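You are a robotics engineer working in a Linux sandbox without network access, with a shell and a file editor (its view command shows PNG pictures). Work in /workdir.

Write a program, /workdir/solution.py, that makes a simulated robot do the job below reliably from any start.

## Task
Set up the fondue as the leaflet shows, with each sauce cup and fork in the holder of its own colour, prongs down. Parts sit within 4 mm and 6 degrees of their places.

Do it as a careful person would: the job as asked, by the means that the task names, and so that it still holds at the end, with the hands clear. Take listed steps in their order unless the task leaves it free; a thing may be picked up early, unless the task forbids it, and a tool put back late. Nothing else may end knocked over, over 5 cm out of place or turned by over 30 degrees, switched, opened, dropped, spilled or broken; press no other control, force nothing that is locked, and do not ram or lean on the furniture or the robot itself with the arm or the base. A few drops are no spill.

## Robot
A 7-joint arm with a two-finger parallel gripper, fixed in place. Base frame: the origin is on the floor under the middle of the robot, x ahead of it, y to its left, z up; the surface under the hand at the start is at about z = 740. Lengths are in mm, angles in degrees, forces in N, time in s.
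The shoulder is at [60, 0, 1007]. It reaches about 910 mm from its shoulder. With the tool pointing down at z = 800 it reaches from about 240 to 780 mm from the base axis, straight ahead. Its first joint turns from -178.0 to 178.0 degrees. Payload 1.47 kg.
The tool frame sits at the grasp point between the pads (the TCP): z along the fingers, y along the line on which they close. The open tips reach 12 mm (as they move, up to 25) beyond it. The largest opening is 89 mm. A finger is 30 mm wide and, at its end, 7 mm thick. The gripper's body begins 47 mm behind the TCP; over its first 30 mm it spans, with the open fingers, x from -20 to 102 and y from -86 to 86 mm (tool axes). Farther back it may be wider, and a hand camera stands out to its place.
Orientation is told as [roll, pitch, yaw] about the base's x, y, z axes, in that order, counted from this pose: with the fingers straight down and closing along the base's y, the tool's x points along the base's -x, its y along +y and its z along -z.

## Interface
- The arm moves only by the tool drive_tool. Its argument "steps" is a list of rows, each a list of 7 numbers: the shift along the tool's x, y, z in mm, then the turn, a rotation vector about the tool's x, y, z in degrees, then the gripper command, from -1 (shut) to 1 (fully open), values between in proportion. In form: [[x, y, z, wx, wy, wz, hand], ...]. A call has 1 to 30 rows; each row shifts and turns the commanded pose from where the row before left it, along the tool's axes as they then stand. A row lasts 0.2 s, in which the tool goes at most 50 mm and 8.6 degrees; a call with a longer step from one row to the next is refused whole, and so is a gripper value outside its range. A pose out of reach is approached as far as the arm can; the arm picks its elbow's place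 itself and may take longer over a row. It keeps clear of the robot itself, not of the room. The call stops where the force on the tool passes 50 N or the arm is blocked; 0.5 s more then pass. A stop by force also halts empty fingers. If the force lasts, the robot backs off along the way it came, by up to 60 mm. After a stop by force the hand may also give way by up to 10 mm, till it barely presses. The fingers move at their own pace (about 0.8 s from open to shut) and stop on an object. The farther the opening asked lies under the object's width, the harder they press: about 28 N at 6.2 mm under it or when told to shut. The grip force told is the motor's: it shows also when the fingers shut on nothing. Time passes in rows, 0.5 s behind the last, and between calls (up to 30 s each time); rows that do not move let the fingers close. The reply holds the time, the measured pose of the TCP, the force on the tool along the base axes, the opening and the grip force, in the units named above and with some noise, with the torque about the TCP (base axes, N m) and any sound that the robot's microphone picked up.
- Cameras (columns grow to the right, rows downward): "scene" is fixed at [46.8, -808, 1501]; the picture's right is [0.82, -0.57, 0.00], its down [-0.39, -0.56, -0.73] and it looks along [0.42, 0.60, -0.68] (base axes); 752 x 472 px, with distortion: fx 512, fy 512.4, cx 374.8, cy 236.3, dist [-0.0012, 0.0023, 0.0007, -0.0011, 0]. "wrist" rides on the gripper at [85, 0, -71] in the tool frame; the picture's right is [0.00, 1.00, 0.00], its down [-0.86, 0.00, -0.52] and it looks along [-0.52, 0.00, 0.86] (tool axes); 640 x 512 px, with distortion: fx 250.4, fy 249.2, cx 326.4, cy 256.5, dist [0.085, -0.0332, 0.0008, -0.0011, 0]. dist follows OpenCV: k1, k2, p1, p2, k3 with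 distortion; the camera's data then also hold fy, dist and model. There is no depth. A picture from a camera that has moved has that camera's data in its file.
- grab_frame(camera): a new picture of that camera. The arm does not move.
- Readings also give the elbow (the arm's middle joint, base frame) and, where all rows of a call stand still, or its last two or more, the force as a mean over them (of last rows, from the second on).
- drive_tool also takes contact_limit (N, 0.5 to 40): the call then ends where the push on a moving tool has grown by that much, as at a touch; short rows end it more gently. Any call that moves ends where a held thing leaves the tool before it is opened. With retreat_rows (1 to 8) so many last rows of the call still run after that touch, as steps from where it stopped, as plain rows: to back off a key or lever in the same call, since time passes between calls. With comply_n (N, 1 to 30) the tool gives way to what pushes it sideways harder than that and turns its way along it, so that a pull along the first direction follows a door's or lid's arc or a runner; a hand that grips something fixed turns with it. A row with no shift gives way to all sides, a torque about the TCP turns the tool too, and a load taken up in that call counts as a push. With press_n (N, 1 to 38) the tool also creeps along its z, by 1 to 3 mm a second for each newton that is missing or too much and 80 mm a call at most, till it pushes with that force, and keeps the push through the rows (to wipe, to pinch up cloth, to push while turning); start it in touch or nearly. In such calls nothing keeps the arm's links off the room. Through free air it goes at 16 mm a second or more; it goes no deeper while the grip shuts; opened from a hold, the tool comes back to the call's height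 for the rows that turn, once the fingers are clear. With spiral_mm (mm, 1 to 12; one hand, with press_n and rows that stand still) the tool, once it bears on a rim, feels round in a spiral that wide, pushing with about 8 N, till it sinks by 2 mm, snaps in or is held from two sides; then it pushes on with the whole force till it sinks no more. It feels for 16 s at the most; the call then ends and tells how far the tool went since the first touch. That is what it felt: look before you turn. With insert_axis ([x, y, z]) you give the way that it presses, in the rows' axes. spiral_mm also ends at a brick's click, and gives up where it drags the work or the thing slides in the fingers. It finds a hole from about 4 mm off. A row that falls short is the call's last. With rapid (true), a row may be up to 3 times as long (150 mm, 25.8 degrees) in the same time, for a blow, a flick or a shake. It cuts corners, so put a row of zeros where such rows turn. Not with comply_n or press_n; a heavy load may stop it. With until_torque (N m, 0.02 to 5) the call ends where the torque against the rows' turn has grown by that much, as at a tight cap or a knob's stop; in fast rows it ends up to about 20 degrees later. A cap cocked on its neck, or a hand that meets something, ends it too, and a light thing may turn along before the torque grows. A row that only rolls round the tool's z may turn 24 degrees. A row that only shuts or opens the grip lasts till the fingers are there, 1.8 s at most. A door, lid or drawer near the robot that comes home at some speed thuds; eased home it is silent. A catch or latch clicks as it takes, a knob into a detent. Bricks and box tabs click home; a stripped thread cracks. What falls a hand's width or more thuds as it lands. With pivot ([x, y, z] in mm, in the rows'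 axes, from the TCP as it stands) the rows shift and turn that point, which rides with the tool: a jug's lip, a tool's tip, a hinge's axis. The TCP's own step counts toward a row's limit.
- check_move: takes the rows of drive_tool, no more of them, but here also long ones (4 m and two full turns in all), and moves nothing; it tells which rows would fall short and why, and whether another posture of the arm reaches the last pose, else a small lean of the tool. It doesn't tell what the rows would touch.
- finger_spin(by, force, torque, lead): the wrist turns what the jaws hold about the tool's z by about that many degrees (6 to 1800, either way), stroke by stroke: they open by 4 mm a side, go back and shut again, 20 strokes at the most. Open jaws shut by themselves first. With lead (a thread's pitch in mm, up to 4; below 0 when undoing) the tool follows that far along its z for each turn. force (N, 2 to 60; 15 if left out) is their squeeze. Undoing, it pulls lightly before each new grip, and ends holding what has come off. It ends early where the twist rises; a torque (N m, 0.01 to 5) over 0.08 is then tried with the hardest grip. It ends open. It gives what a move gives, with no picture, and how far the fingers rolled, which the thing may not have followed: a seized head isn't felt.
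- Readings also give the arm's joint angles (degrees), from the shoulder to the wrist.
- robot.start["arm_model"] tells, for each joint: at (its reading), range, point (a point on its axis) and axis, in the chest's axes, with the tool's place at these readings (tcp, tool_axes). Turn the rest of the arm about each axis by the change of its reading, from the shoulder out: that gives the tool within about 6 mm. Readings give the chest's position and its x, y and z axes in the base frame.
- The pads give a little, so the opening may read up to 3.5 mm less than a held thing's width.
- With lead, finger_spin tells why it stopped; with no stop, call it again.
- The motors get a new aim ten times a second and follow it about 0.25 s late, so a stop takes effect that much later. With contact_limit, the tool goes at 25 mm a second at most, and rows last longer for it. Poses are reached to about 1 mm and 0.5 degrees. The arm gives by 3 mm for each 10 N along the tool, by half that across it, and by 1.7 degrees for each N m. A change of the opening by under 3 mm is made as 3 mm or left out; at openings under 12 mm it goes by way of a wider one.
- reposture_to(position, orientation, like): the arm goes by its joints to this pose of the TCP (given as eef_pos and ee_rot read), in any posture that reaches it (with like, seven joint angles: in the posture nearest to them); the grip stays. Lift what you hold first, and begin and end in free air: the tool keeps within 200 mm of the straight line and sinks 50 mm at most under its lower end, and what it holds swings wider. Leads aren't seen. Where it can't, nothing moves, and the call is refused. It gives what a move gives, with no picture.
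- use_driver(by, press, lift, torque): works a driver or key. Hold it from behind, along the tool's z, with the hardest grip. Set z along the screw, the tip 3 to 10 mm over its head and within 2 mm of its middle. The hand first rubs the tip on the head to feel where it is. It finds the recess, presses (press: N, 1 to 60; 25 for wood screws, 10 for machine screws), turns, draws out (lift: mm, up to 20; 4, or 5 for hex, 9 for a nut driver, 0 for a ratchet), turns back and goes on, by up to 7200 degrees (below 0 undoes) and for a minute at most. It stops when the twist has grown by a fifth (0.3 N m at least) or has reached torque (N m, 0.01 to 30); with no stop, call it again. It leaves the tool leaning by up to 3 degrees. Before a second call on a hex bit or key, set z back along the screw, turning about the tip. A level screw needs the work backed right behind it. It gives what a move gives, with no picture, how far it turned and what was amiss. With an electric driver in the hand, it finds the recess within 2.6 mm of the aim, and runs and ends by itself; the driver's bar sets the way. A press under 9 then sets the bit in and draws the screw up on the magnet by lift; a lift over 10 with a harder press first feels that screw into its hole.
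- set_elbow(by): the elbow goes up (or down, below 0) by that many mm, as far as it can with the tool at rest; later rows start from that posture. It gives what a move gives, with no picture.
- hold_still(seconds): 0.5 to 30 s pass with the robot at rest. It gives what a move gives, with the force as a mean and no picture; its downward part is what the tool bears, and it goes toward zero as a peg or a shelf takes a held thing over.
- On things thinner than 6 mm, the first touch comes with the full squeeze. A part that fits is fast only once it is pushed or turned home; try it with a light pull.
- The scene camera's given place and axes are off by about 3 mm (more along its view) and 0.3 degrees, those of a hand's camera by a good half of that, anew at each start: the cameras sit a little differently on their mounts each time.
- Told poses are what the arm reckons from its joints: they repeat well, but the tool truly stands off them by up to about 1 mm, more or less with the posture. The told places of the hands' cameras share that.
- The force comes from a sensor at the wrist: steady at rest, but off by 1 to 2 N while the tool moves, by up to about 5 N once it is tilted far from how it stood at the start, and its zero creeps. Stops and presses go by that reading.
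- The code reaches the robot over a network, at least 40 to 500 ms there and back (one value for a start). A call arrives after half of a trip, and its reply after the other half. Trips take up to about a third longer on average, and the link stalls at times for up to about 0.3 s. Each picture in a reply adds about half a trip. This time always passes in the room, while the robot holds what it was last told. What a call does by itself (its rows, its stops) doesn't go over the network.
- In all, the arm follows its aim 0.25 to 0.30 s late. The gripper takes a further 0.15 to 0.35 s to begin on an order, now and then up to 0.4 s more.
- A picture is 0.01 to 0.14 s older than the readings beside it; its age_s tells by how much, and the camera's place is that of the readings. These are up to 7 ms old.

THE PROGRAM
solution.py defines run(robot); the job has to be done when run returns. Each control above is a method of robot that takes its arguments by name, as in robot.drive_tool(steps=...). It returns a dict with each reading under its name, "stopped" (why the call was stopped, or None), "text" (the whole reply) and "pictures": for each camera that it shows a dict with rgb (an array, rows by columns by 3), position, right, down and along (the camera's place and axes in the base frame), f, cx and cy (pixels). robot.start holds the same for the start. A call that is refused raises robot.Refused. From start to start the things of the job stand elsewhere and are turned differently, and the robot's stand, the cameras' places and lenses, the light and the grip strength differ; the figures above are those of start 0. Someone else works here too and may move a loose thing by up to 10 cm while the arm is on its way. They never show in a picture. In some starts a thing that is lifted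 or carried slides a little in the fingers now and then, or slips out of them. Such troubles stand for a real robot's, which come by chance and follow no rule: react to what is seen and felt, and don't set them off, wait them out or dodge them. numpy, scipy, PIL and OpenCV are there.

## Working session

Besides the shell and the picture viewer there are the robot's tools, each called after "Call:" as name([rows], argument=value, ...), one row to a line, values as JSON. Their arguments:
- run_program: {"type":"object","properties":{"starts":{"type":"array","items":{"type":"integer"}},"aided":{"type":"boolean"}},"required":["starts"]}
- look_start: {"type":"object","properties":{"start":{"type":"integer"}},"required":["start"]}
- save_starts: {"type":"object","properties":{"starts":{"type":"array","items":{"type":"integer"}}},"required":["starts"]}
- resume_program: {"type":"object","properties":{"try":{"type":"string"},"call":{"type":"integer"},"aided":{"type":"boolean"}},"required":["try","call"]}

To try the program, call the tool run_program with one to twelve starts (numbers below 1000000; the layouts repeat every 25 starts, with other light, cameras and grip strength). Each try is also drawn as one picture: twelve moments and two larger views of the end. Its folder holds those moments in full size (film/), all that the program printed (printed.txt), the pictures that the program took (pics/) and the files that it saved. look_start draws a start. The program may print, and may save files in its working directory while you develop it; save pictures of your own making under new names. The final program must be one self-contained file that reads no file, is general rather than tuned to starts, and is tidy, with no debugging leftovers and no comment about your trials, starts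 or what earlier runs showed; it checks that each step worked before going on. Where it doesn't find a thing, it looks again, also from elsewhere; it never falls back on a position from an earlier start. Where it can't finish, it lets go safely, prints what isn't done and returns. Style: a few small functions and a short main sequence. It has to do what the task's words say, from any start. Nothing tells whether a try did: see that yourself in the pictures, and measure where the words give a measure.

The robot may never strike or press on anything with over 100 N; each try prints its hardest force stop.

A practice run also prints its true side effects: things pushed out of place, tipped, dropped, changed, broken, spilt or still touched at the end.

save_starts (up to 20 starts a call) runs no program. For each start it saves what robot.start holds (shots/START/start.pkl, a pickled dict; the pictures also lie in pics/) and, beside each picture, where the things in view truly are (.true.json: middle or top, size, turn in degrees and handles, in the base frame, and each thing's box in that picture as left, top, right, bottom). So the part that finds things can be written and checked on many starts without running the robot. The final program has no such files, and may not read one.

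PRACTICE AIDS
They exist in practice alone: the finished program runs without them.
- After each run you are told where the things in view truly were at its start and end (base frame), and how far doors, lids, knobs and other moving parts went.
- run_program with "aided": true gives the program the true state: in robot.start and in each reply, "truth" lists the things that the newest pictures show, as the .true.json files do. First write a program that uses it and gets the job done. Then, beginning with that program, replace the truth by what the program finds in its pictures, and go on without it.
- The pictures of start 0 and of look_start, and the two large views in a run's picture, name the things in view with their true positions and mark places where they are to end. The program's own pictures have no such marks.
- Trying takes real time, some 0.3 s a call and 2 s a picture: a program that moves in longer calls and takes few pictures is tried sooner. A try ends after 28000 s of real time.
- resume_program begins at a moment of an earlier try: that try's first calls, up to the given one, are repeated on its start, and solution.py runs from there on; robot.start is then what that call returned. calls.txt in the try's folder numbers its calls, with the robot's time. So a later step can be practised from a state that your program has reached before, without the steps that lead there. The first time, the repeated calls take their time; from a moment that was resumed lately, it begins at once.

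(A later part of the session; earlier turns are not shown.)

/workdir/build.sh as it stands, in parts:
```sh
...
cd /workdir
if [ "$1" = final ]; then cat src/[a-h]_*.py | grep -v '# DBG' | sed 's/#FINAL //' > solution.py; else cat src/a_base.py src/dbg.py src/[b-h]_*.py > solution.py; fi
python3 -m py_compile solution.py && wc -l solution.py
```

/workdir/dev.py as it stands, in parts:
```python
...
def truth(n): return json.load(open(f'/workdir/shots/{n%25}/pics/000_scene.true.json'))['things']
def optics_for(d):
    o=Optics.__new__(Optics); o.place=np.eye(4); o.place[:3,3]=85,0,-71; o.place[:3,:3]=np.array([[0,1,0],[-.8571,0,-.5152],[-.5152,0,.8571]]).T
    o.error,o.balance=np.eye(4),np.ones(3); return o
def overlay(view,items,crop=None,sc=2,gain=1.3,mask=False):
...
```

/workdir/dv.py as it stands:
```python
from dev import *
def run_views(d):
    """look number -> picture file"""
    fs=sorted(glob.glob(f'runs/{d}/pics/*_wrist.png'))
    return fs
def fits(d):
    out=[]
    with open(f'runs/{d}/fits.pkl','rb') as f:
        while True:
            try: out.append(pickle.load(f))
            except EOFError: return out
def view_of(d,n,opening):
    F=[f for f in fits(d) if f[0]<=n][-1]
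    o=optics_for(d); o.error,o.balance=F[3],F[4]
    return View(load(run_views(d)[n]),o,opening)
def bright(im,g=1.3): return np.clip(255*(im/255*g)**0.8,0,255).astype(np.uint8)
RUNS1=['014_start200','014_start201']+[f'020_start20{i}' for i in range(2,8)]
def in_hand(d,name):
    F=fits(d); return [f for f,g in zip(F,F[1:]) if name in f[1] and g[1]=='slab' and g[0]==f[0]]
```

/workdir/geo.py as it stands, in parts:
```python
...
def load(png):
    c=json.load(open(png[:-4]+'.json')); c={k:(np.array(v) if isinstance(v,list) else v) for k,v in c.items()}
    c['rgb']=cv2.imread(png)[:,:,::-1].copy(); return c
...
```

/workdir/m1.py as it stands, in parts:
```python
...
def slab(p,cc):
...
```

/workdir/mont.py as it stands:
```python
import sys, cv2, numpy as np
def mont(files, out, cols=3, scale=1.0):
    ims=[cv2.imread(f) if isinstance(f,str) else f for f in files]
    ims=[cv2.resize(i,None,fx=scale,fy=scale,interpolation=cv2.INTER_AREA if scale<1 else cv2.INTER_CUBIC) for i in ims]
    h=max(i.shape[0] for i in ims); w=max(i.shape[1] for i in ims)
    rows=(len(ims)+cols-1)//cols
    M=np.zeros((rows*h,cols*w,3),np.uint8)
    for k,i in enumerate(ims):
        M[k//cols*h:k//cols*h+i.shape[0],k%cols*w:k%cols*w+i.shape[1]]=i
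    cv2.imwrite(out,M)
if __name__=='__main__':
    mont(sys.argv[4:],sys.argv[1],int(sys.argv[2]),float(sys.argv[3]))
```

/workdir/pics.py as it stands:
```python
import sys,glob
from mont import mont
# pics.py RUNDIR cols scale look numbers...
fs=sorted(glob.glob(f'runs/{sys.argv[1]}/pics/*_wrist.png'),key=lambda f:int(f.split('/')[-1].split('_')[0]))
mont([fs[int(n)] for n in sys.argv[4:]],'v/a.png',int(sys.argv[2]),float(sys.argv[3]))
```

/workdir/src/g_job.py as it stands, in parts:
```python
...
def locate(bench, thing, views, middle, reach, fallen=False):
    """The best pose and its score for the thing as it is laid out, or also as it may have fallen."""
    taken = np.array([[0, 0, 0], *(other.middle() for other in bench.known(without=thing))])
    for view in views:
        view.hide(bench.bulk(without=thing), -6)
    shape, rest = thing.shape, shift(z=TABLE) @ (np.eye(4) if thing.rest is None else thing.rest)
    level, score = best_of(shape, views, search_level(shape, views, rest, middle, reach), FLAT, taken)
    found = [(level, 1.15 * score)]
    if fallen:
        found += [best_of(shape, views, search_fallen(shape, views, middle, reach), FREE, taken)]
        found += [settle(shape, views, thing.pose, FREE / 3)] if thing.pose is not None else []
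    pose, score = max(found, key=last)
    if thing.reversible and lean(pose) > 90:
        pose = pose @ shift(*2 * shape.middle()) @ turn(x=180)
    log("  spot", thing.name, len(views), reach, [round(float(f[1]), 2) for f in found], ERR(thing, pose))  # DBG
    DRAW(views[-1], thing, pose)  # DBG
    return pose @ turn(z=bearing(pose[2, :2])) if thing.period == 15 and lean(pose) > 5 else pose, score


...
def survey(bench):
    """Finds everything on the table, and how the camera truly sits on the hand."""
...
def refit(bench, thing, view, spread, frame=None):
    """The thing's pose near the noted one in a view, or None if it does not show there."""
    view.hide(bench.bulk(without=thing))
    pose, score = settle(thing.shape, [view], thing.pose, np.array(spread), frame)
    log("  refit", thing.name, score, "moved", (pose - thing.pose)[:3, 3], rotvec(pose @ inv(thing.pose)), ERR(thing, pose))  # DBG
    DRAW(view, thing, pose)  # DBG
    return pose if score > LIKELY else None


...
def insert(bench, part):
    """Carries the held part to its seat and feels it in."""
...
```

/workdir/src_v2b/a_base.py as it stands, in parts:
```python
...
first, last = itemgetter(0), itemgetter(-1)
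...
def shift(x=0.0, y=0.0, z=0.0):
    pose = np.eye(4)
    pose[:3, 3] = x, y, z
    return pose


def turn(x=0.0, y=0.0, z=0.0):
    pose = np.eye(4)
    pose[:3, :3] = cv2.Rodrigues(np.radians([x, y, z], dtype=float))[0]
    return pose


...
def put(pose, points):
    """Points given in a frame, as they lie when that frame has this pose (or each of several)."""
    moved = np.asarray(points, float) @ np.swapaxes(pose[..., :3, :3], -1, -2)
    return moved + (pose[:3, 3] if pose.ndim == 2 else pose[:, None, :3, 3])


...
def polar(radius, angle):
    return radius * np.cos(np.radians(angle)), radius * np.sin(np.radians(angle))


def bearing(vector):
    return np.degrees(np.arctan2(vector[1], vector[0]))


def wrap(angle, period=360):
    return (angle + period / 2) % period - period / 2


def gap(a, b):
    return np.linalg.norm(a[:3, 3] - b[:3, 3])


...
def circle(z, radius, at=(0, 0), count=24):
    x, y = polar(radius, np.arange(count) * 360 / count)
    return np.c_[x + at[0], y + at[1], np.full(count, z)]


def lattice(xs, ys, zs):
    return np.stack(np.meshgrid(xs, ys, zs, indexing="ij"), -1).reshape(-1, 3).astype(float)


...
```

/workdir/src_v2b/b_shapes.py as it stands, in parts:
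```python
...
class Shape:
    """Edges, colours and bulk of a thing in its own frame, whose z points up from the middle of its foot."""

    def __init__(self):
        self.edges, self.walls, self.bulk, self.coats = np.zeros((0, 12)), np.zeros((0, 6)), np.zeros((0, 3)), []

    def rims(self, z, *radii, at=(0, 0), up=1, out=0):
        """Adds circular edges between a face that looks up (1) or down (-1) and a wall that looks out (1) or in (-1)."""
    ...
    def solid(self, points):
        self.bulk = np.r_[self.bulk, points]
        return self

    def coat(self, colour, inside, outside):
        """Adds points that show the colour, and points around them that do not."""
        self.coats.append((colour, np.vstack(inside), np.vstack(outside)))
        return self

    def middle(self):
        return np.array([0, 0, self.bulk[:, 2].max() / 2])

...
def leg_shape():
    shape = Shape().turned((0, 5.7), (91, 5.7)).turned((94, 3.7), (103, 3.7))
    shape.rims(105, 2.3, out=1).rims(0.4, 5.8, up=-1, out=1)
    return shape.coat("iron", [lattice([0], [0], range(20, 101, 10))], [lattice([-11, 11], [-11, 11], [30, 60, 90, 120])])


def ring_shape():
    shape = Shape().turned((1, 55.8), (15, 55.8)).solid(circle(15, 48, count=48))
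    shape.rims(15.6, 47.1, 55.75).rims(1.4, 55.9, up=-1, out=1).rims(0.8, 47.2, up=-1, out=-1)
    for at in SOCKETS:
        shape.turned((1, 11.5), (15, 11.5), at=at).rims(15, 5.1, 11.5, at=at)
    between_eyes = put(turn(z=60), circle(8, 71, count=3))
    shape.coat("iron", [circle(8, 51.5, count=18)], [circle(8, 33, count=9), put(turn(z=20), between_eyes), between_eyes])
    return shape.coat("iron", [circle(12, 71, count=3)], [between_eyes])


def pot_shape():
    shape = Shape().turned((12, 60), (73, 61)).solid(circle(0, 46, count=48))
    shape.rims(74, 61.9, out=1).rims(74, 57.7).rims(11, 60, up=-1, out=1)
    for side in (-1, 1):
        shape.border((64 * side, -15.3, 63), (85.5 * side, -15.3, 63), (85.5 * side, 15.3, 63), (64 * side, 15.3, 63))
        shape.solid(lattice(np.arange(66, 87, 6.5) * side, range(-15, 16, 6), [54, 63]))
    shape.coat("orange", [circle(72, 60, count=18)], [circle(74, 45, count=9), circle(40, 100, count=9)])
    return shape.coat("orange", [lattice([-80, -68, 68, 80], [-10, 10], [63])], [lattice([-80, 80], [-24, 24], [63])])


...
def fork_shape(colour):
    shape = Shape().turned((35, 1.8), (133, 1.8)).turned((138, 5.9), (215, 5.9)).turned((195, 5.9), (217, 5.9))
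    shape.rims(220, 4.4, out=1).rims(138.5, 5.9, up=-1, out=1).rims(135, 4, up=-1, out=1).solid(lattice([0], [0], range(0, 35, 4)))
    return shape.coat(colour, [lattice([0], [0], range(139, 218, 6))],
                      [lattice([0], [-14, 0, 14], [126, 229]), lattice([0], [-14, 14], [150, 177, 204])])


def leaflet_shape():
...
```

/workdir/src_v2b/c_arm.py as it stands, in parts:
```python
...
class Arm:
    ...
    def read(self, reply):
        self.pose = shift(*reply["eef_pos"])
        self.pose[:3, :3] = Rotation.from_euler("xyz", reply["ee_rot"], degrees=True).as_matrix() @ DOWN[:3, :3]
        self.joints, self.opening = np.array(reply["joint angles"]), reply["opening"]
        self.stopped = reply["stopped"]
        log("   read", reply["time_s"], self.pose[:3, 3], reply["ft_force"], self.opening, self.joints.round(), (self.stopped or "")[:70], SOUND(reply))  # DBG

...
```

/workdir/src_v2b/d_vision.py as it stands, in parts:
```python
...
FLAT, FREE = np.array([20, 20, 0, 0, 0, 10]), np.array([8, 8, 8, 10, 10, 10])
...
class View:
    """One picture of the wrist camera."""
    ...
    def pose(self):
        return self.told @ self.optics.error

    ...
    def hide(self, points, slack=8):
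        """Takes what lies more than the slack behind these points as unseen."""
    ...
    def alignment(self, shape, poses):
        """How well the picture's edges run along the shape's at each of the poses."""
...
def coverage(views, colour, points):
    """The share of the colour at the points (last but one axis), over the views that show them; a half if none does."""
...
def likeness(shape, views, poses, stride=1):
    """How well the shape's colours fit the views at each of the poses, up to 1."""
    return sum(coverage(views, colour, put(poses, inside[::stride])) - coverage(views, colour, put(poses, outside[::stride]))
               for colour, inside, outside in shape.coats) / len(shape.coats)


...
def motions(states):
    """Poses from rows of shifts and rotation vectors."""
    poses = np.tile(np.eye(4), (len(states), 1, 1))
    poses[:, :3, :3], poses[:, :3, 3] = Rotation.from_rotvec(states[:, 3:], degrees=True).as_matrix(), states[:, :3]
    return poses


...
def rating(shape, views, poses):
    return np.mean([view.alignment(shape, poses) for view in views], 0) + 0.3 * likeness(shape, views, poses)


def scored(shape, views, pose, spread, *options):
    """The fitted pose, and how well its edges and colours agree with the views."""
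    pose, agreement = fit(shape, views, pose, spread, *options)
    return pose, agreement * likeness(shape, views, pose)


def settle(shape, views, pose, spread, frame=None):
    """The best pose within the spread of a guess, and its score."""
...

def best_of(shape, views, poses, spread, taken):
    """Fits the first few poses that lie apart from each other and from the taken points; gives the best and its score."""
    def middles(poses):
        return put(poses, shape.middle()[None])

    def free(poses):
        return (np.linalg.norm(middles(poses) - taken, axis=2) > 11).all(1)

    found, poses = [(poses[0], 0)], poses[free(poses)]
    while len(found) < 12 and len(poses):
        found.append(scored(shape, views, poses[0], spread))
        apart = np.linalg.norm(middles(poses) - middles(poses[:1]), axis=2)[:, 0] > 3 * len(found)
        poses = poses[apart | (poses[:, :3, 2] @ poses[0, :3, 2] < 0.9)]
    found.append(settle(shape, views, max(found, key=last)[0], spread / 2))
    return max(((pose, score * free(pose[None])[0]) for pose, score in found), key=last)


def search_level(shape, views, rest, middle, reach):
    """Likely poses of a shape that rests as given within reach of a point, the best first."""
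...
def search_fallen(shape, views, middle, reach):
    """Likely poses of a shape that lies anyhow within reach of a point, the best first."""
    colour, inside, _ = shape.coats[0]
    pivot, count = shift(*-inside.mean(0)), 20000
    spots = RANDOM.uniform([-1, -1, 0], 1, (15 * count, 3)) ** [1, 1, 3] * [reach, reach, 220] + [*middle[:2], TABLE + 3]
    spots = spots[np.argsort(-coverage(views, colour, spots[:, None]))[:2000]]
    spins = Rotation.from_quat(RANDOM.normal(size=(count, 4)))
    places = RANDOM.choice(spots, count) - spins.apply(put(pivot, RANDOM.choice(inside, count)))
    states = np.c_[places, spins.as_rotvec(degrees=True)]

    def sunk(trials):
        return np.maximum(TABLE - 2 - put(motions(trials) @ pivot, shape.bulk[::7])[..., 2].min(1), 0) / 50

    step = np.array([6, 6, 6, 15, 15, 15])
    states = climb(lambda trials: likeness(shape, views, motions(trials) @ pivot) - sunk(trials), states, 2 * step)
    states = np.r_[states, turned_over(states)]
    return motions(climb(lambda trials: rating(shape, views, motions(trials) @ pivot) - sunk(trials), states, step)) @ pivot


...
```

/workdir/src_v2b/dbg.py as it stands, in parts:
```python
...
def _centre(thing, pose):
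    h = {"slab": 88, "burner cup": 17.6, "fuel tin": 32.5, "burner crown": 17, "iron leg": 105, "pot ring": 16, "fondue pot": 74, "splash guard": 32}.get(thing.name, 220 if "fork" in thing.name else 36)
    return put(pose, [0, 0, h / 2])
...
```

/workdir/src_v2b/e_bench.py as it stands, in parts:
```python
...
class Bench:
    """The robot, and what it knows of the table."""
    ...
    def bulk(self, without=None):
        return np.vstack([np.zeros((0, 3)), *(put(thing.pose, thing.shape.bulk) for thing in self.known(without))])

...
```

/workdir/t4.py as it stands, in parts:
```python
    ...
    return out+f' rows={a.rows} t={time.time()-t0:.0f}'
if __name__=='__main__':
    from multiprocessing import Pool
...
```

View /workdir/v/a.png

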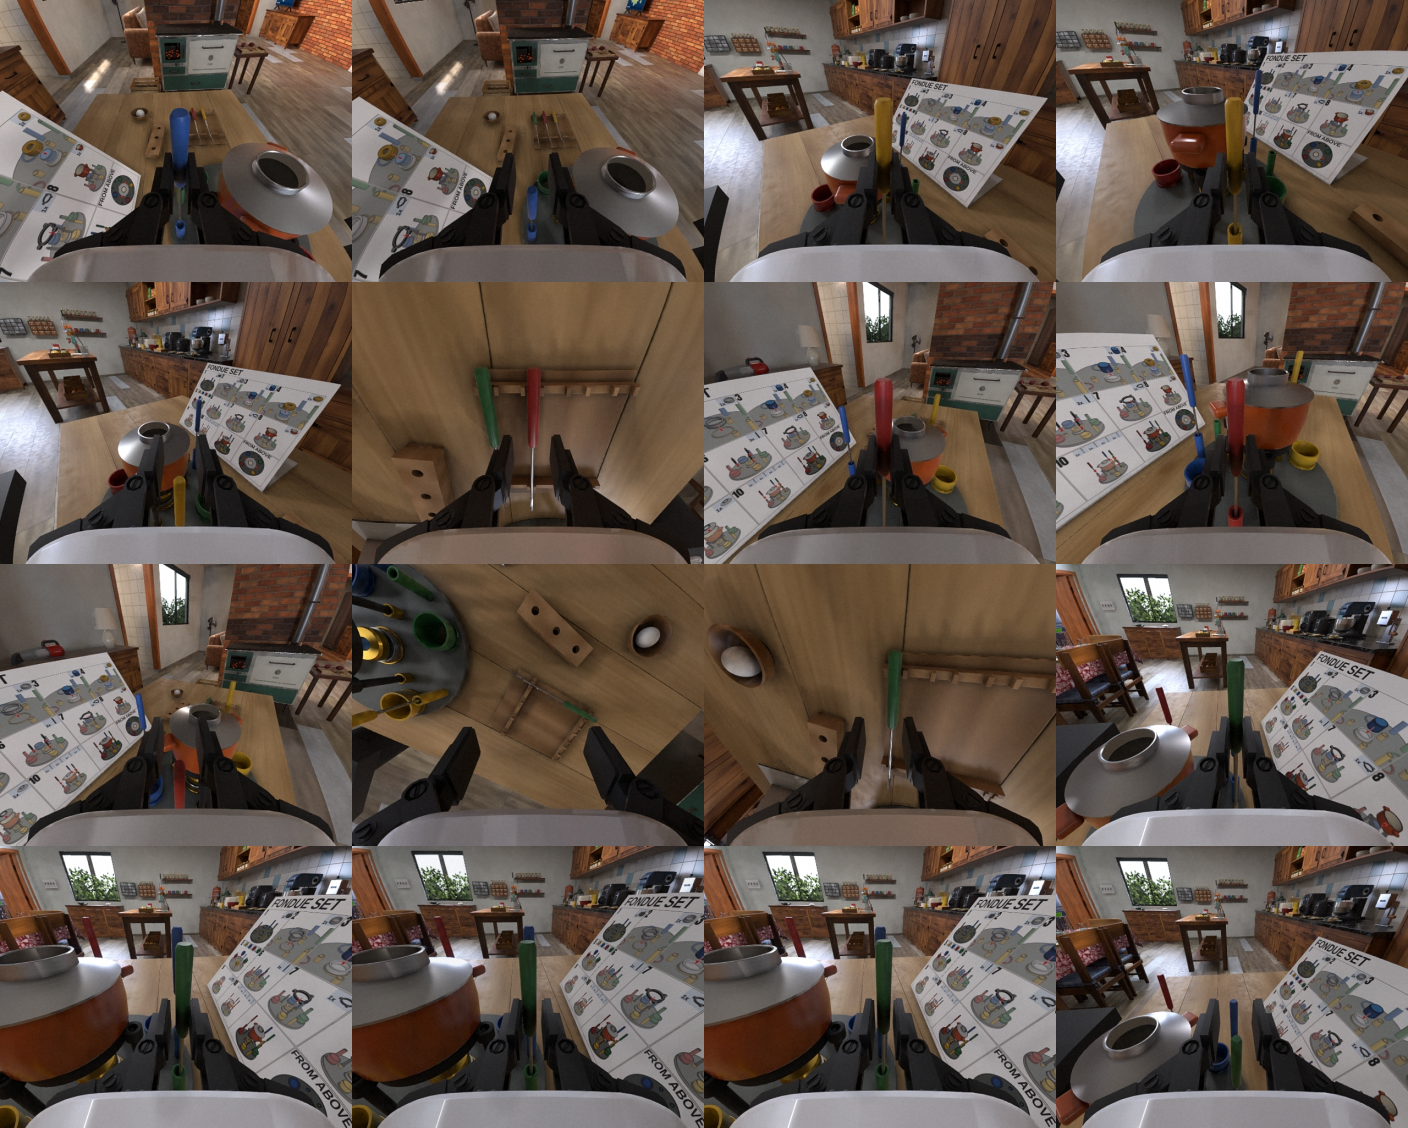

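```bash
cd /workdir && export OMP_NUM_THREADS=1 && cat > /tmp/p1.py <<'E'
import sys; sys.path.insert(0,'/workdir')
from dv import *
d='036_start307'
fs=sorted(glob.glob(f'runs/{d}/pics/*_wrist.png'),key=lambda f:int(f.split('/')[-1].split('_')[0]))
o=optics_for(d); pot=pot_shape()
true=shift(395,119,740)@turn(z=-9)
ims=[]
for n,op in ((1,89),(2,89),(3,89),(42,29)):
    v=View(load(fs[n]),o,op)
    ims.append(overlay(v,[(pot,true)],sc=1))
    print(n,'tool',v.tool[:3,3],bearing(v.tool[:3,1]))
    for a in range(-90,90,10):
        p=true@turn(z=a)
        print('  ',a,round(float(likeness(pot,[v],p)),2),round(float(v.alignment(pot,p[None])[0]),2),end=';')
    print()
mont(ims,'v/a.png',2,1.0)
E
python3 /tmp/p1.py
```

```text
1 tool [ 469.01 -176.63 1046.09] -110.52840164269885
   -90 0.21 0.35;   -80 0.23 0.33;   -70 0.23 0.33;   -60 0.21 0.34;   -50 0.18 0.31;   -40 0.43 0.32;   -30 0.15 0.29;   -20 0.19 0.32;   -10 0.23 0.3;   0 0.32 0.38;   10 0.19 0.27;   20 0.08 0.31;   30 0.18 0.29;   40 0.23 0.31;   50 0.22 0.31;   60 0.26 0.31;   70 0.23 0.28;   80 0.25 0.33;
2 tool [ 524.27  119.26 1019.23] -164.31820814473747
   -90 0.25 0.42;   -80 0.25 0.41;   -70 0.22 0.4;   -60 0.24 0.42;   -50 0.33 0.41;   -40 0.38 0.44;   -30 0.29 0.43;   -20 0.23 0.44;   -10 0.27 0.42;   0 0.58 0.47;   10 0.34 0.39;   20 0.2 0.41;   30 0.3 0.4;   40 0.3 0.41;   50 0.29 0.4;   60 0.26 0.41;   70 0.27 0.4;   80 0.26 0.42;
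3 tool [ 530.37  166.32 1019.27] -74.247016816886
   -90 0.33 0.44;   -80 0.32 0.47;   -70 0.32 0.45;   -60 0.31 0.45;   -50 0.3 0.47;   -40 0.31 0.46;   -30 0.36 0.45;   -20 0.3 0.47;   -10 0.36 0.43;   0 0.62 0.52;   10 0.47 0.45;   20 0.41 0.45;   30 0.44 0.45;   40 0.49 0.45;   50 0.47 0.45;   60 0.43 0.45;   70 0.38 0.45;   80 0.38 0.45;
42 tool [420.55  65.41 858.54] -64.39532294391121
   -90 0.28 0.3;   -80 0.34 0.3;   -70 0.4 0.3;   -60 0.43 0.28;   -50 0.36 0.28;   -40 0.42 0.3;   -30 0.44 0.29;   -20 0.29 0.27;   -10 0.34 0.28;   0 0.64 0.36;   10 0.32 0.26;   20 0.2 0.3;   30 0.35 0.29;   40 0.31 0.31;   50 0.35 0.32;   60 0.34 0.29;   70 0.29 0.29;   80 0.33 0.3;
```

View /workdir/v/a.png

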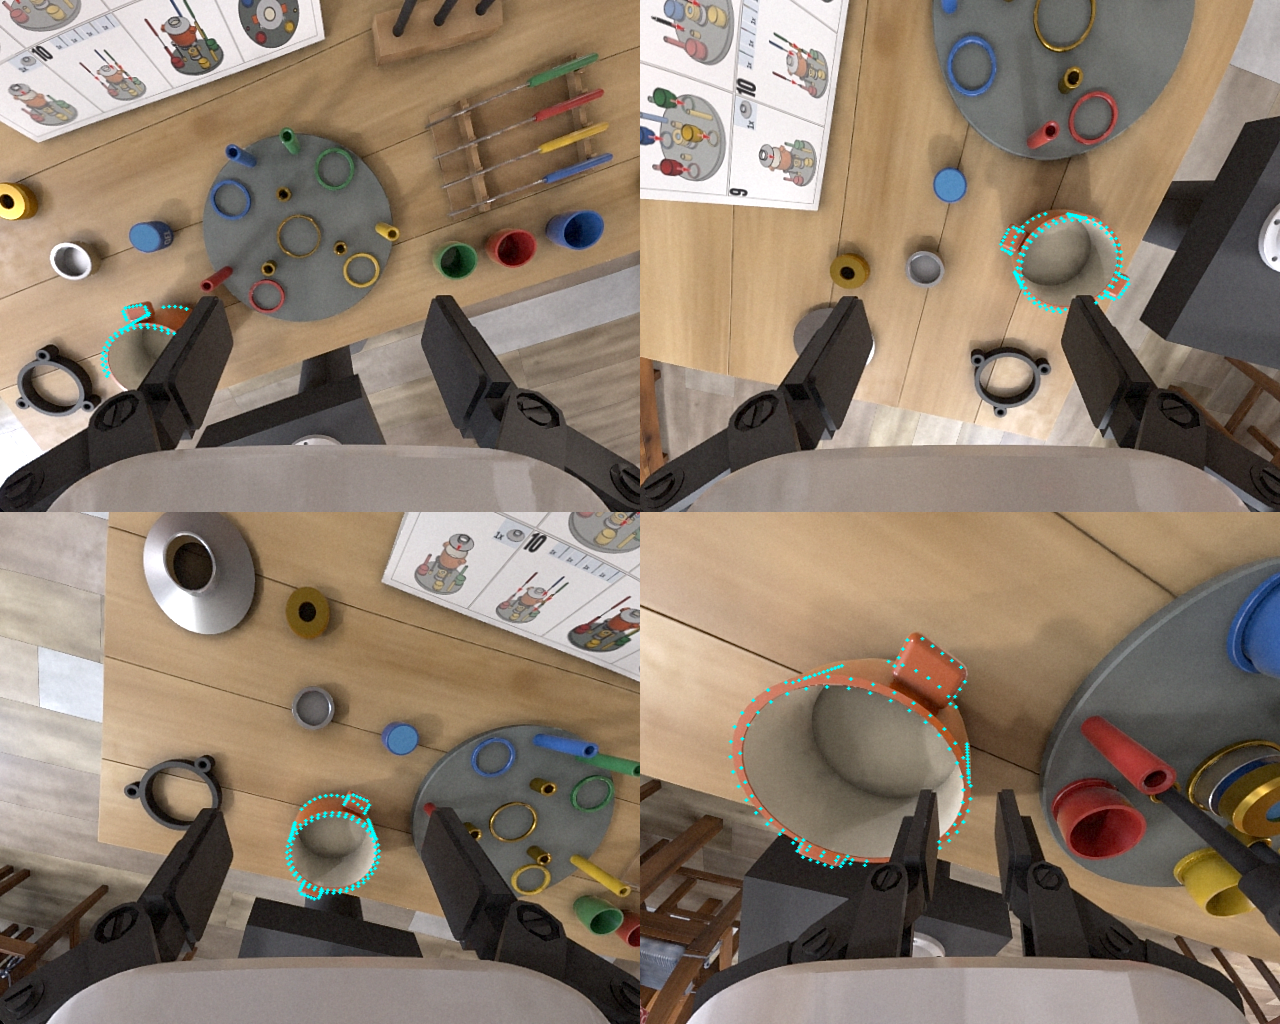

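```bash
cd /workdir && export OMP_NUM_THREADS=1 && ls runs | tr '\n' ' '; ls shots | tr '\n' ' '; cat > t12.py <<'E'
# replays the survey on the pictures of runs
from dv import *
import dev
def files(d): return sorted(glob.glob(f'runs/{d}/pics/*_wrist.png'),key=lambda f:int(f.split('/')[-1].split('_')[0]))
class Fake:
    class Refused(Exception): pass
    def __init__(s,d):
        s.start=pickle.load(open(f'shots/{int(d.split("start")[1])%25}/start.pkl','rb')); s.fs=files(d)[1:]
def bench_of(d):
    r=Fake(d); b=Bench(r); b.optics=optics_for(d)
    def lf(bench,*a): return View(load(r.fs.pop(0)),bench.optics,89)
    dev.look_from=lf; dev.unwind=lambda b:0
    def nofind(b,p): print('   FIND',p.name)
    dev.find=nofind
    return b
def report(d,b):
    T=truth(int(d.split('start')[1])); out=d
    for p in [b.slab]+b.parts:
        c=[t for t in T if p.name in t['name']]
        if not c or p.pose is None: continue
        m=p.middle(); t=min(c,key=lambda t:np.linalg.norm(m-t['centre'])); e=np.array(t['centre'][:2],float)
        if 'ring' in p.name: e-=polar(10.5,t['yaw']+90)
        err=np.linalg.norm(m[:2]-e); dy=0
        if p.name=='fondue pot': dy=wrap(bearing(p.pose[:3,0])-t['yaw'],180)
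        if p.name=='pot ring': dy=wrap(bearing(p.pose[:3,0])-t['yaw']-90,120)
        if err>3 or abs(dy)>2.5: out+=f' | {p.name} {err:.1f} {dy:.0f}'
    print(out,flush=True)
if __name__=='__main__':
    for d in sys.argv[1:]:
        d=d.split('/')[-1]; t=time.time(); b=bench_of(d); survey(b); report(d,b)
E
time python3 t12.py 036_start307 036_start302
```

```text
002_start1 004_start0 005_start0 006_start0 007_start104 007_start108 008_start101 008_start103 008_start105 008_start106 008_start110 008_start111 008_start114 008_start117 008_start118 008_start119 008_start121 008_start123 009_start0 010_start0 011_start0 012_start0 013_start0 014_start200 014_start201 015_start200 016_start201 017_start201 018_start201 019_start201 020_start202 020_start203 020_start204 020_start205 020_start206 020_start207 021_start208 021_start209 022_start208 022_start209 022_start210 022_start211 023_start212 023_start213 024_start214 024_start215 025_start212 027_start212 028_start212 029_start212 030_start212 031_start212 032_start212 033_start212 034_start212 035_start212 036_start302 036_start307 036_start316 036_start322 0 1 10 11 12 13 14 15 16 17 18 19 2 20 21 212 213 22 23 24 3 4 5 6 7 8 9 036_start307
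036_start302 | pot ring 11.0 4
real	0m52.776s
user	0m52.450s
sys	0m0.376s
```

```bash
cd /workdir && python3 - <<'E'
import re
p='src/d_vision.py'; s=open(p).read()
s=s.replace('''def best_of(shape''','''def respin(thing, views, pose, score, spread):
    """Tries every turn of a thing that is not round about its axis; gives the better pose and its score."""
    if thing.period > 15:
        poses = pose @ motions(np.outer(range(-thing.period // 2, thing.period // 2, 2), [0, 0, 0, 0, 0, 1]))
        turned, rival = settle(thing.shape, views, poses[rating(thing.shape, views, poses).argmax()], spread)
        if rival > 1.1 * score:
            return turned, rival
    return pose, score


def best_of(shape''')
open(p,'w').write(s)
p='src/g_job.py'; s=open(p).read()
s=s.replace('''    level, score = best_of(shape, views, search_level(shape, views, rest, middle, reach), FLAT, taken)
    found = [(level, 1.15 * score)]
    if fallen:
        found += [best_of(shape, views, search_fallen(shape, views, middle, reach), FREE, taken)]
''','''    level, score = respin(thing, views, *best_of(shape, views, search_level(shape, views, rest, middle, reach), FLAT, taken), FLAT / 5)
    found = [(level, 1.15 * score)]
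    if fallen:
        found += [respin(thing, views, *best_of(shape, views, search_fallen(shape, views, middle, reach), FREE, taken), FREE / 3)]
''')
s=s.replace('''    pose, score = settle(thing.shape, [view], thing.pose, np.array(spread), frame)
''','''    pose, score = settle(thing.shape, [view], thing.pose, np.array(spread), frame)
    if thing is not bench.held:
        pose, score = respin(thing, [view], pose, score, np.array(spread))
''')
open(p,'w').write(s)
E
export OMP_NUM_THREADS=1; (python3 t12.py runs/020_* runs/022_start210 runs/022_start211 > /tmp/s1.txt 2>&1 &) ; python3 t12.py runs/021_* runs/023_* runs/036_* ; sleep 5; cat /tmp/s1.txt;  grep grab_frame runs/036_start316/calls.txt | awk '{printf "%d:%s(%d) ", NR, $1, $2}' | cut -c 500-
```

```text
021_start208
021_start209 | blue fondue fork 3.4 0
023_start212
023_start213
036_start302
036_start307
036_start316 | blue fondue fork 136.6 0
036_start322
020_start202 | yellow sauce cup 3.5 0
020_start203
020_start204 | blue fondue fork 3.3 0
020_start205
020_start206
020_start207
022_start210
022_start211 | yellow fondue fork 3.3 0
3) 47:195(391) 48:199(401) 49:205(413) 50:210(420) 51:213(431) 52:219(448) 53:224(459) 54:237(490) 55:242(501) 56:255(532) 57:260(542) 58:273(573) 59:278(584) 60:291(615) 61:308(665) 62:310(669) 63:312(672) 64:315(683) 65:321(696) 66:327(708) 67:330(712) 68:333(720) 69:339(735) 70:345(748) 71:351(756) 72:357(763) 73:364(775) 74:366(778) 75:368(782) 76:371(790) 77:377(807) 78:382(819) 79:388(826) 80:391(829) 81:394(837) 82:400(853) 83:405(865) 84:408(868) 
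```

```bash
cd /workdir && export OMP_NUM_THREADS=1; cat > /tmp/p2.py <<'E'
import sys; sys.path.insert(0,'/workdir')
from t12 import *
d='036_start316'
dev.log=lambda *a: print(*a) if 'fork' in str(a) else 0
b=bench_of(d); survey(b); report(d,b)
f=b.parts[13]; print(f.name,f.pose)
fs=files(d); ims=[overlay(View(load(fs[n]),b.optics,89),[(f.shape,f.pose)],sc=1) for n in (4,5)]
ims+=[cv2.imread(fs[n]) for n in (51,52,53,54)]
mont(ims,'v/a.png',3,0.75)
E
python3 /tmp/p2.py
```

```text
  spot blue fondue fork 8 750 [0.73] None
  spot yellow fondue fork 8 750 [0.73] None
  spot red fondue fork 8 750 [0.68] None
  spot green fondue fork 8 750 [0.69] None
036_start316 | pot ring 8.5 -7 | blue fondue fork 136.6 0
blue fondue fork [[  -0.      1.      0.02  419.73]
 [  -0.     -0.02    1.   -594.1 ]
 [   1.      0.      0.    762.  ]
 [   0.      0.      0.      1.  ]]
```

View /workdir/v/a.png

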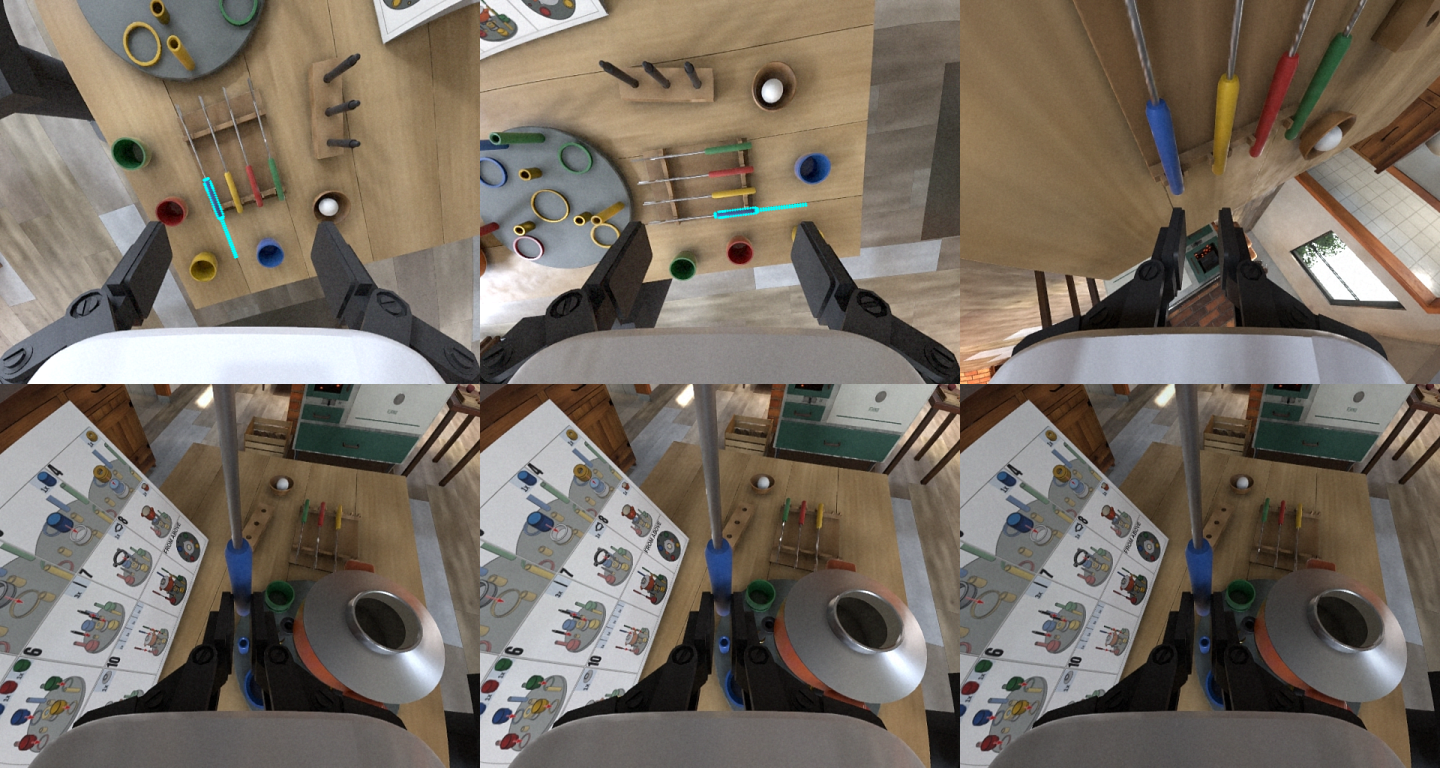

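```bash
cd /workdir && python3 - <<'E'
p='src/d_vision.py'; s=open(p).read()
a=s.index('def respin('); b=s.index('def best_of(')
s=s[:a]+'''def or_double(shape, views, spread, pose, score):
    """The pose and its score, unless one of those in which the shape looks nearly the same fits clearly better."""
    if shape.doubles:
        poses = pose @ np.array(shape.doubles)
        double, rival = settle(shape, views, poses[rating(shape, views, poses).argmax()], spread)
        if rival > 1.05 * score:
            return double, rival
    return pose, score


'''+s[b:]
s=s.replace('''    found.append(settle(shape, views, max(found, key=last)[0], spread / 2))
''','''    found.append(settle(shape, views, max(found, key=last)[0], spread / 2))
    found.append(or_double(shape, views, spread / 4, *max(found, key=last)))
''')
open(p,'w').write(s)
p='src/g_job.py'; s=open(p).read()
s=s.replace('''respin(thing, views, *best_of(shape, views, search_level(shape, views, rest, middle, reach), FLAT, taken), FLAT / 5)''','best_of(shape, views, search_level(shape, views, rest, middle, reach), FLAT, taken)')
s=s.replace('''respin(thing, views, *best_of(shape, views, search_fallen(shape, views, middle, reach), FREE, taken), FREE / 3)''','best_of(shape, views, search_fallen(shape, views, middle, reach), FREE, taken)')
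s=s.replace('respin(thing, [view], pose, score, np.array(spread))','or_double(thing.shape, [view], np.array(spread), pose, score)')
open(p,'w').write(s)
p='src/b_shapes.py'; s=open(p).read()
p='src/a_base.py'
import glob
for p in glob.glob('src/[ab]_*.py'):
    s=open(p).read()
    s=s.replace('''    def __init__(self):
        self.edges, self.walls, self.bulk, self.coats = np.zeros((0, 12)), np.zeros((0, 6)), np.zeros((0, 3)), []
''','''    def __init__(self, doubles=()):
        self.edges, self.walls, self.bulk, self.coats = np.zeros((0, 12)), np.zeros((0, 6)), np.zeros((0, 3)), []
        self.doubles = doubles  # poses in which it looks nearly the same
''')
    s=s.replace('shape = Shape().turned((0, 5.7), (91, 5.7))','shape = Shape([shift(z=105) @ turn(x=180)]).turned((0, 5.7), (91, 5.7))')
    s=s.replace('shape = Shape().turned((1, 55.8), (15, 55.8)).solid(circle(15, 48, count=48))\n    shape.rims','shape = Shape([turn(z=angle) for angle in range(-60, 60, 2) if abs(angle) > 4]).turned((1, 55.8), (15, 55.8))\n    shape.solid(circle(15, 48, count=48)).rims')
    s=s.replace('shape = Shape().turned((12, 60), (73, 61)).solid(circle(0, 46, count=48))\n    shape.rims','shape = Shape([turn(z=angle) for angle in range(-90, 90, 2) if abs(angle) > 4]).turned((12, 60), (73, 61))\n    shape.solid(circle(0, 46, count=48)).rims')
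    s=s.replace('shape = Shape().turned((35, 1.8), (133, 1.8)).turned((138, 5.9), (215, 5.9)).turned((195, 5.9), (217, 5.9))\n    shape.rims(220, 4.4, out=1).rims(138.5, 5.9, up=-1, out=1).rims(135, 4, up=-1, out=1).solid(lattice([0], [0], range(0, 35, 4)))',
      'shape = Shape([shift(z=356) @ turn(x=180)]).solid(lattice([0], [0], range(0, 35, 4)))\n    shape.turned((35, 1.8), (133, 1.8)).turned((138, 5.9), (215, 5.9)).turned((195, 5.9), (217, 5.9))\n    shape.rims(220, 4.4, out=1).rims(138.5, 5.9, up=-1, out=1).rims(135, 4, up=-1, out=1)')
    open(p,'w').write(s)
E
grep -n "Shape(\[" src/*.py | cut -c1-120
export OMP_NUM_THREADS=1; cat > /tmp/p3.py <<'E'
import sys; sys.path.insert(0,'/workdir')
from t12 import *
for d in sys.argv[1:]:
    b=bench_of(d); V=[]
    lf=dev.look_from
    def lf2(*a): V.append(lf(*a)); return V[-1]
    dev.look_from=lf2
    survey(b); report(d,b)
    for i in (10,13,14,15,16,7):
        p=b.parts[i]
        for v in V: v.hide(b.bulk(without=p),-6)
        s=scored(p.shape,V,p.pose,FLAT/10)[1]
        dbl=p.pose@np.array(p.shape.doubles); r=rating(p.shape,V,dbl)
        print(p.name,round(s,2),'rating',rating(p.shape,V,p.pose[None]),'double',round(r.max(),2),round(settle(p.shape,V,dbl[r.argmax()],FLAT/4)[1],2))
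    p=b.parts[10]; good=p.pose; p.pose=None; out=[]
    for k in range(8):
        q,s=locate(b,p,V,b.slab.pose[:3,3],750); out.append((round(gap(q,good),1),round(wrap(bearing(q[:3,0])-bearing(good[:3,0]),120)),round(s,2)))
    print(np.array(out).tolist())
E
(python3 /tmp/p3.py 036_start302 > /tmp/s1.txt 2>&1 &); python3 /tmp/p3.py 036_start316; sleep 4; cat /tmp/s1.txt
```

```text
src/b_shapes.py:113:    shape = Shape([shift(z=105) @ turn(x=180)]).turned((0, 5.7), (91, 5.7)).turned((94, 3.7), (103, 
src/b_shapes.py:119:    shape = Shape([turn(z=angle) for angle in range(-60, 60, 2) if abs(angle) > 4]).turned((1, 55.8)
src/b_shapes.py:129:    shape = Shape([turn(z=angle) for angle in range(-90, 90, 2) if abs(angle) > 4]).turned((12, 60),
src/b_shapes.py:145:    shape = Shape([shift(z=356) @ turn(x=180)]).solid(lattice([0], [0], range(0, 35, 4)))
036_start316 | blue fondue fork 136.6 0
pot ring 0.36 rating [0.32] double 0.28 0.36
blue fondue fork 0.63 rating [0.47] double 0.52 0.61
yellow fondue fork 0.63 rating [0.48] double 0.39 0.51
red fondue fork 0.59 rating [0.46] double 0.36 0.47
green fondue fork 0.6 rating [0.44] double 0.36 0.43
iron leg 0.52 rating [0.4] double 0.34 0.39
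[[0.0, 0.0, 0.42], [0.0, 0.0, 0.42], [0.0, 0.0, 0.42], [0.0, 0.0, 0.42], [8.4, -2.0, 0.3], [0.0, 0.0, 0.42], [0.0, 0.0, 0.42], [0.1, 0.0, 0.42]]
036_start302
pot ring 0.4 rating [0.35] double 0.31 0.32
blue fondue fork 0.61 rating [0.53] double 0.38 0.45
yellow fondue fork 0.67 rating [0.5] double 0.39 0.47
red fondue fork 0.55 rating [0.49] double 0.38 0.34
green fondue fork 0.57 rating [0.47] double 0.37 0.48
iron leg 0.43 rating [0.35] double 0.32 0.34
[[0.0, 0.0, 0.46], [0.0, 0.0, 0.46], [0.0, 0.0, 0.46], [0.0, 0.0, 0.46], [0.0, 0.0, 0.46], [0.0, 0.0, 0.45], [0.1, 0.0, 0.46], [0.1, 0.0, 0.46]]
```

```bash
cd /workdir && export OMP_NUM_THREADS=1; cat > /tmp/p4.py <<'E'
import sys; sys.path.insert(0,'/workdir')
from t12 import *
for d in sys.argv[1:]:
    d=d.split('/')[-1]
    b=bench_of(d); V=[]
    lf=dev.look_from
    def lf2(*a): V.append(lf(*a)); return V[-1]
    dev.look_from=lf2
    survey(b); report(d,b)
    pickle.dump((b.optics.error,b.optics.balance,[t.pose for t in [b.slab]+b.others+b.parts],len(V)),open(f'/tmp/sv_{d}.pkl','wb'))
    out=''
    for p in b.parts[13:]:
        for v in V: v.hide(b.bulk(without=p),-6)
        A=lattice([0],[0],range(10,130,6))
        q=scored(p.shape,V,p.pose@p.shape.doubles[0],FLAT/10)
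        out+='  %.2f/%.2f (%.2f/%.2f)'%(coverage(V,'stone',put(p.pose,A)),coverage(V,'stone',put(q[0],A)),scored(p.shape,V,p.pose,FLAT/10)[1],q[1])
    print(out,flush=True)
E
(python3 /tmp/p4.py runs/020_* runs/022_start210 > /tmp/s1.txt 2>&1 &); python3 /tmp/p4.py runs/021_* runs/023_* runs/036_*; sleep 4; cat /tmp/s1.txt
```

```text
021_start208
  0.42/0.06 (0.64/0.50)  0.38/0.06 (0.57/0.39)  0.46/0.09 (0.59/0.47)  0.44/0.06 (0.59/0.43)
021_start209 | blue fondue fork 3.4 0
  0.52/0.06 (0.58/0.44)  0.46/0.12 (0.56/0.45)  0.50/0.07 (0.53/0.39)  0.49/0.14 (0.55/0.47)
023_start212 | red sauce cup 3.0 0
  0.32/0.08 (0.55/0.41)  0.34/0.08 (0.56/0.42)  0.36/0.08 (0.50/0.34)  0.32/0.11 (0.49/0.40)
023_start213
  0.67/0.09 (0.59/0.47)  0.68/0.11 (0.59/0.45)  0.64/0.08 (0.55/0.35)  0.64/0.08 (0.54/0.36)
036_start302
  0.71/0.10 (0.62/0.45)  0.73/0.06 (0.66/0.47)  0.68/0.09 (0.55/0.33)  0.67/0.37 (0.57/0.49)
036_start307
  0.49/0.08 (0.52/0.41)  0.45/0.07 (0.53/0.44)  0.49/0.08 (0.47/0.37)  0.41/0.10 (0.46/0.39)
036_start316 | blue fondue fork 136.6 0
  0.06/0.49 (0.63/0.61)  0.52/0.08 (0.64/0.50)  0.54/0.10 (0.59/0.48)  0.51/0.06 (0.60/0.43)
036_start322
  0.51/0.13 (0.53/0.43)  0.56/0.20 (0.55/0.46)  0.58/0.08 (0.50/0.32)  0.49/0.08 (0.51/0.36)
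020_start202 | yellow sauce cup 3.6 0
  0.80/0.12 (0.61/0.43)  0.79/0.06 (0.65/0.45)  0.76/0.09 (0.56/0.38)  0.68/0.31 (0.58/0.47)
020_start203 | yellow fondue fork 3.0 0
  0.62/0.11 (0.62/0.48)  0.62/0.14 (0.63/0.51)  0.65/0.06 (0.60/0.40)  0.57/0.06 (0.59/0.39)
020_start204 | blue fondue fork 3.3 0
  0.60/0.08 (0.63/0.46)  0.68/0.08 (0.66/0.48)  0.69/0.15 (0.56/0.43)  0.62/0.10 (0.61/0.46)
020_start205
  0.59/0.07 (0.54/0.42)  0.60/0.07 (0.54/0.39)  0.61/0.07 (0.47/0.31)  0.54/0.07 (0.45/0.45)
020_start206
  0.31/0.13 (0.57/0.50)  0.37/0.11 (0.56/0.51)  0.34/0.09 (0.54/0.42)  0.43/0.11 (0.51/0.42)
020_start207
  0.36/0.08 (0.57/0.42)  0.37/0.08 (0.58/0.44)  0.41/0.10 (0.53/0.36)  0.42/0.12 (0.52/0.42)
022_start210
  0.44/0.08 (0.62/0.50)  0.50/0.08 (0.64/0.52)  0.43/0.13 (0.57/0.46)  0.49/0.15 (0.55/0.49)
```

```bash
cd /workdir && python3 - <<'E'
p='src/b_shapes.py'; s=open(p).read()
s=s.replace('''    def coat(self, colour, inside, outside):
        """Adds points that show the colour, and points around them that do not."""
        self.coats.append((colour, np.vstack(inside), np.vstack(outside)))''','''    def coat(self, colour, inside, outside, weight=1.0):
        """Adds points that show the colour, and points around them that do not."""
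        self.coats.append((colour, np.vstack(inside), np.vstack(outside), weight))''')
s=s.replace('''    return shape.coat(colour, [lattice([0], [0], range(139, 218, 6))],
                      [lattice([0], [-14, 0, 14], [126, 229]), lattice([0], [-14, 14], [150, 177, 204])])
''','''    shape.coat(colour, [lattice([0], [0], range(139, 218, 6))],
               [lattice([0], [-14, 0, 14], [126, 229]), lattice([0], [-14, 14], [150, 177, 204])])
    return shape.coat("stone", [lattice([0], [0], range(40, 130, 9))], [lattice([0], [0], range(230, 320, 9))], 0.25)
''')
open(p,'w').write(s)
p='src/d_vision.py'; s=open(p).read()
s=s.replace('''    return sum(coverage(views, colour, put(poses, inside[::stride])) - coverage(views, colour, put(poses, outside[::stride]))
               for colour, inside, outside in shape.coats) / len(shape.coats)
''','''    contrasts = [coverage(views, colour, put(poses, inside[::stride])) - coverage(views, colour, put(poses, outside[::stride]))
                 for colour, inside, outside, _ in shape.coats]
    return np.average(contrasts, 0, [last(coat) for coat in shape.coats])
''')
s=s.replace("colour, inside, _ = shape.coats[0]","colour, inside = shape.coats[0][:2]")
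open(p,'w').write(s)
E
export OMP_NUM_THREADS=1; (python3 /tmp/p4.py runs/020_start205 runs/020_start206 > /tmp/s1.txt 2>&1 &); python3 /tmp/p4.py runs/036_start316 runs/036_start302; sleep 3; cat /tmp/s1.txt; ./build.sh
```

```text
036_start316
  0.49/0.06 (0.56/0.39)  0.52/0.08 (0.58/0.35)  0.53/0.09 (0.54/0.32)  0.51/0.06 (0.55/0.33)
036_start302
  0.72/0.10 (0.58/0.31)  0.73/0.06 (0.64/0.29)  0.69/0.09 (0.53/0.22)  0.67/0.31 (0.53/0.33)
020_start205
  0.60/0.07 (0.53/0.27)  0.61/0.07 (0.53/0.26)  0.61/0.07 (0.46/0.22)  0.56/0.07 (0.45/0.30)
020_start206
  0.32/0.11 (0.48/0.37)  0.37/0.12 (0.50/0.38)  0.34/0.09 (0.48/0.31)  0.42/0.11 (0.46/0.30)
1292 solution.py
```

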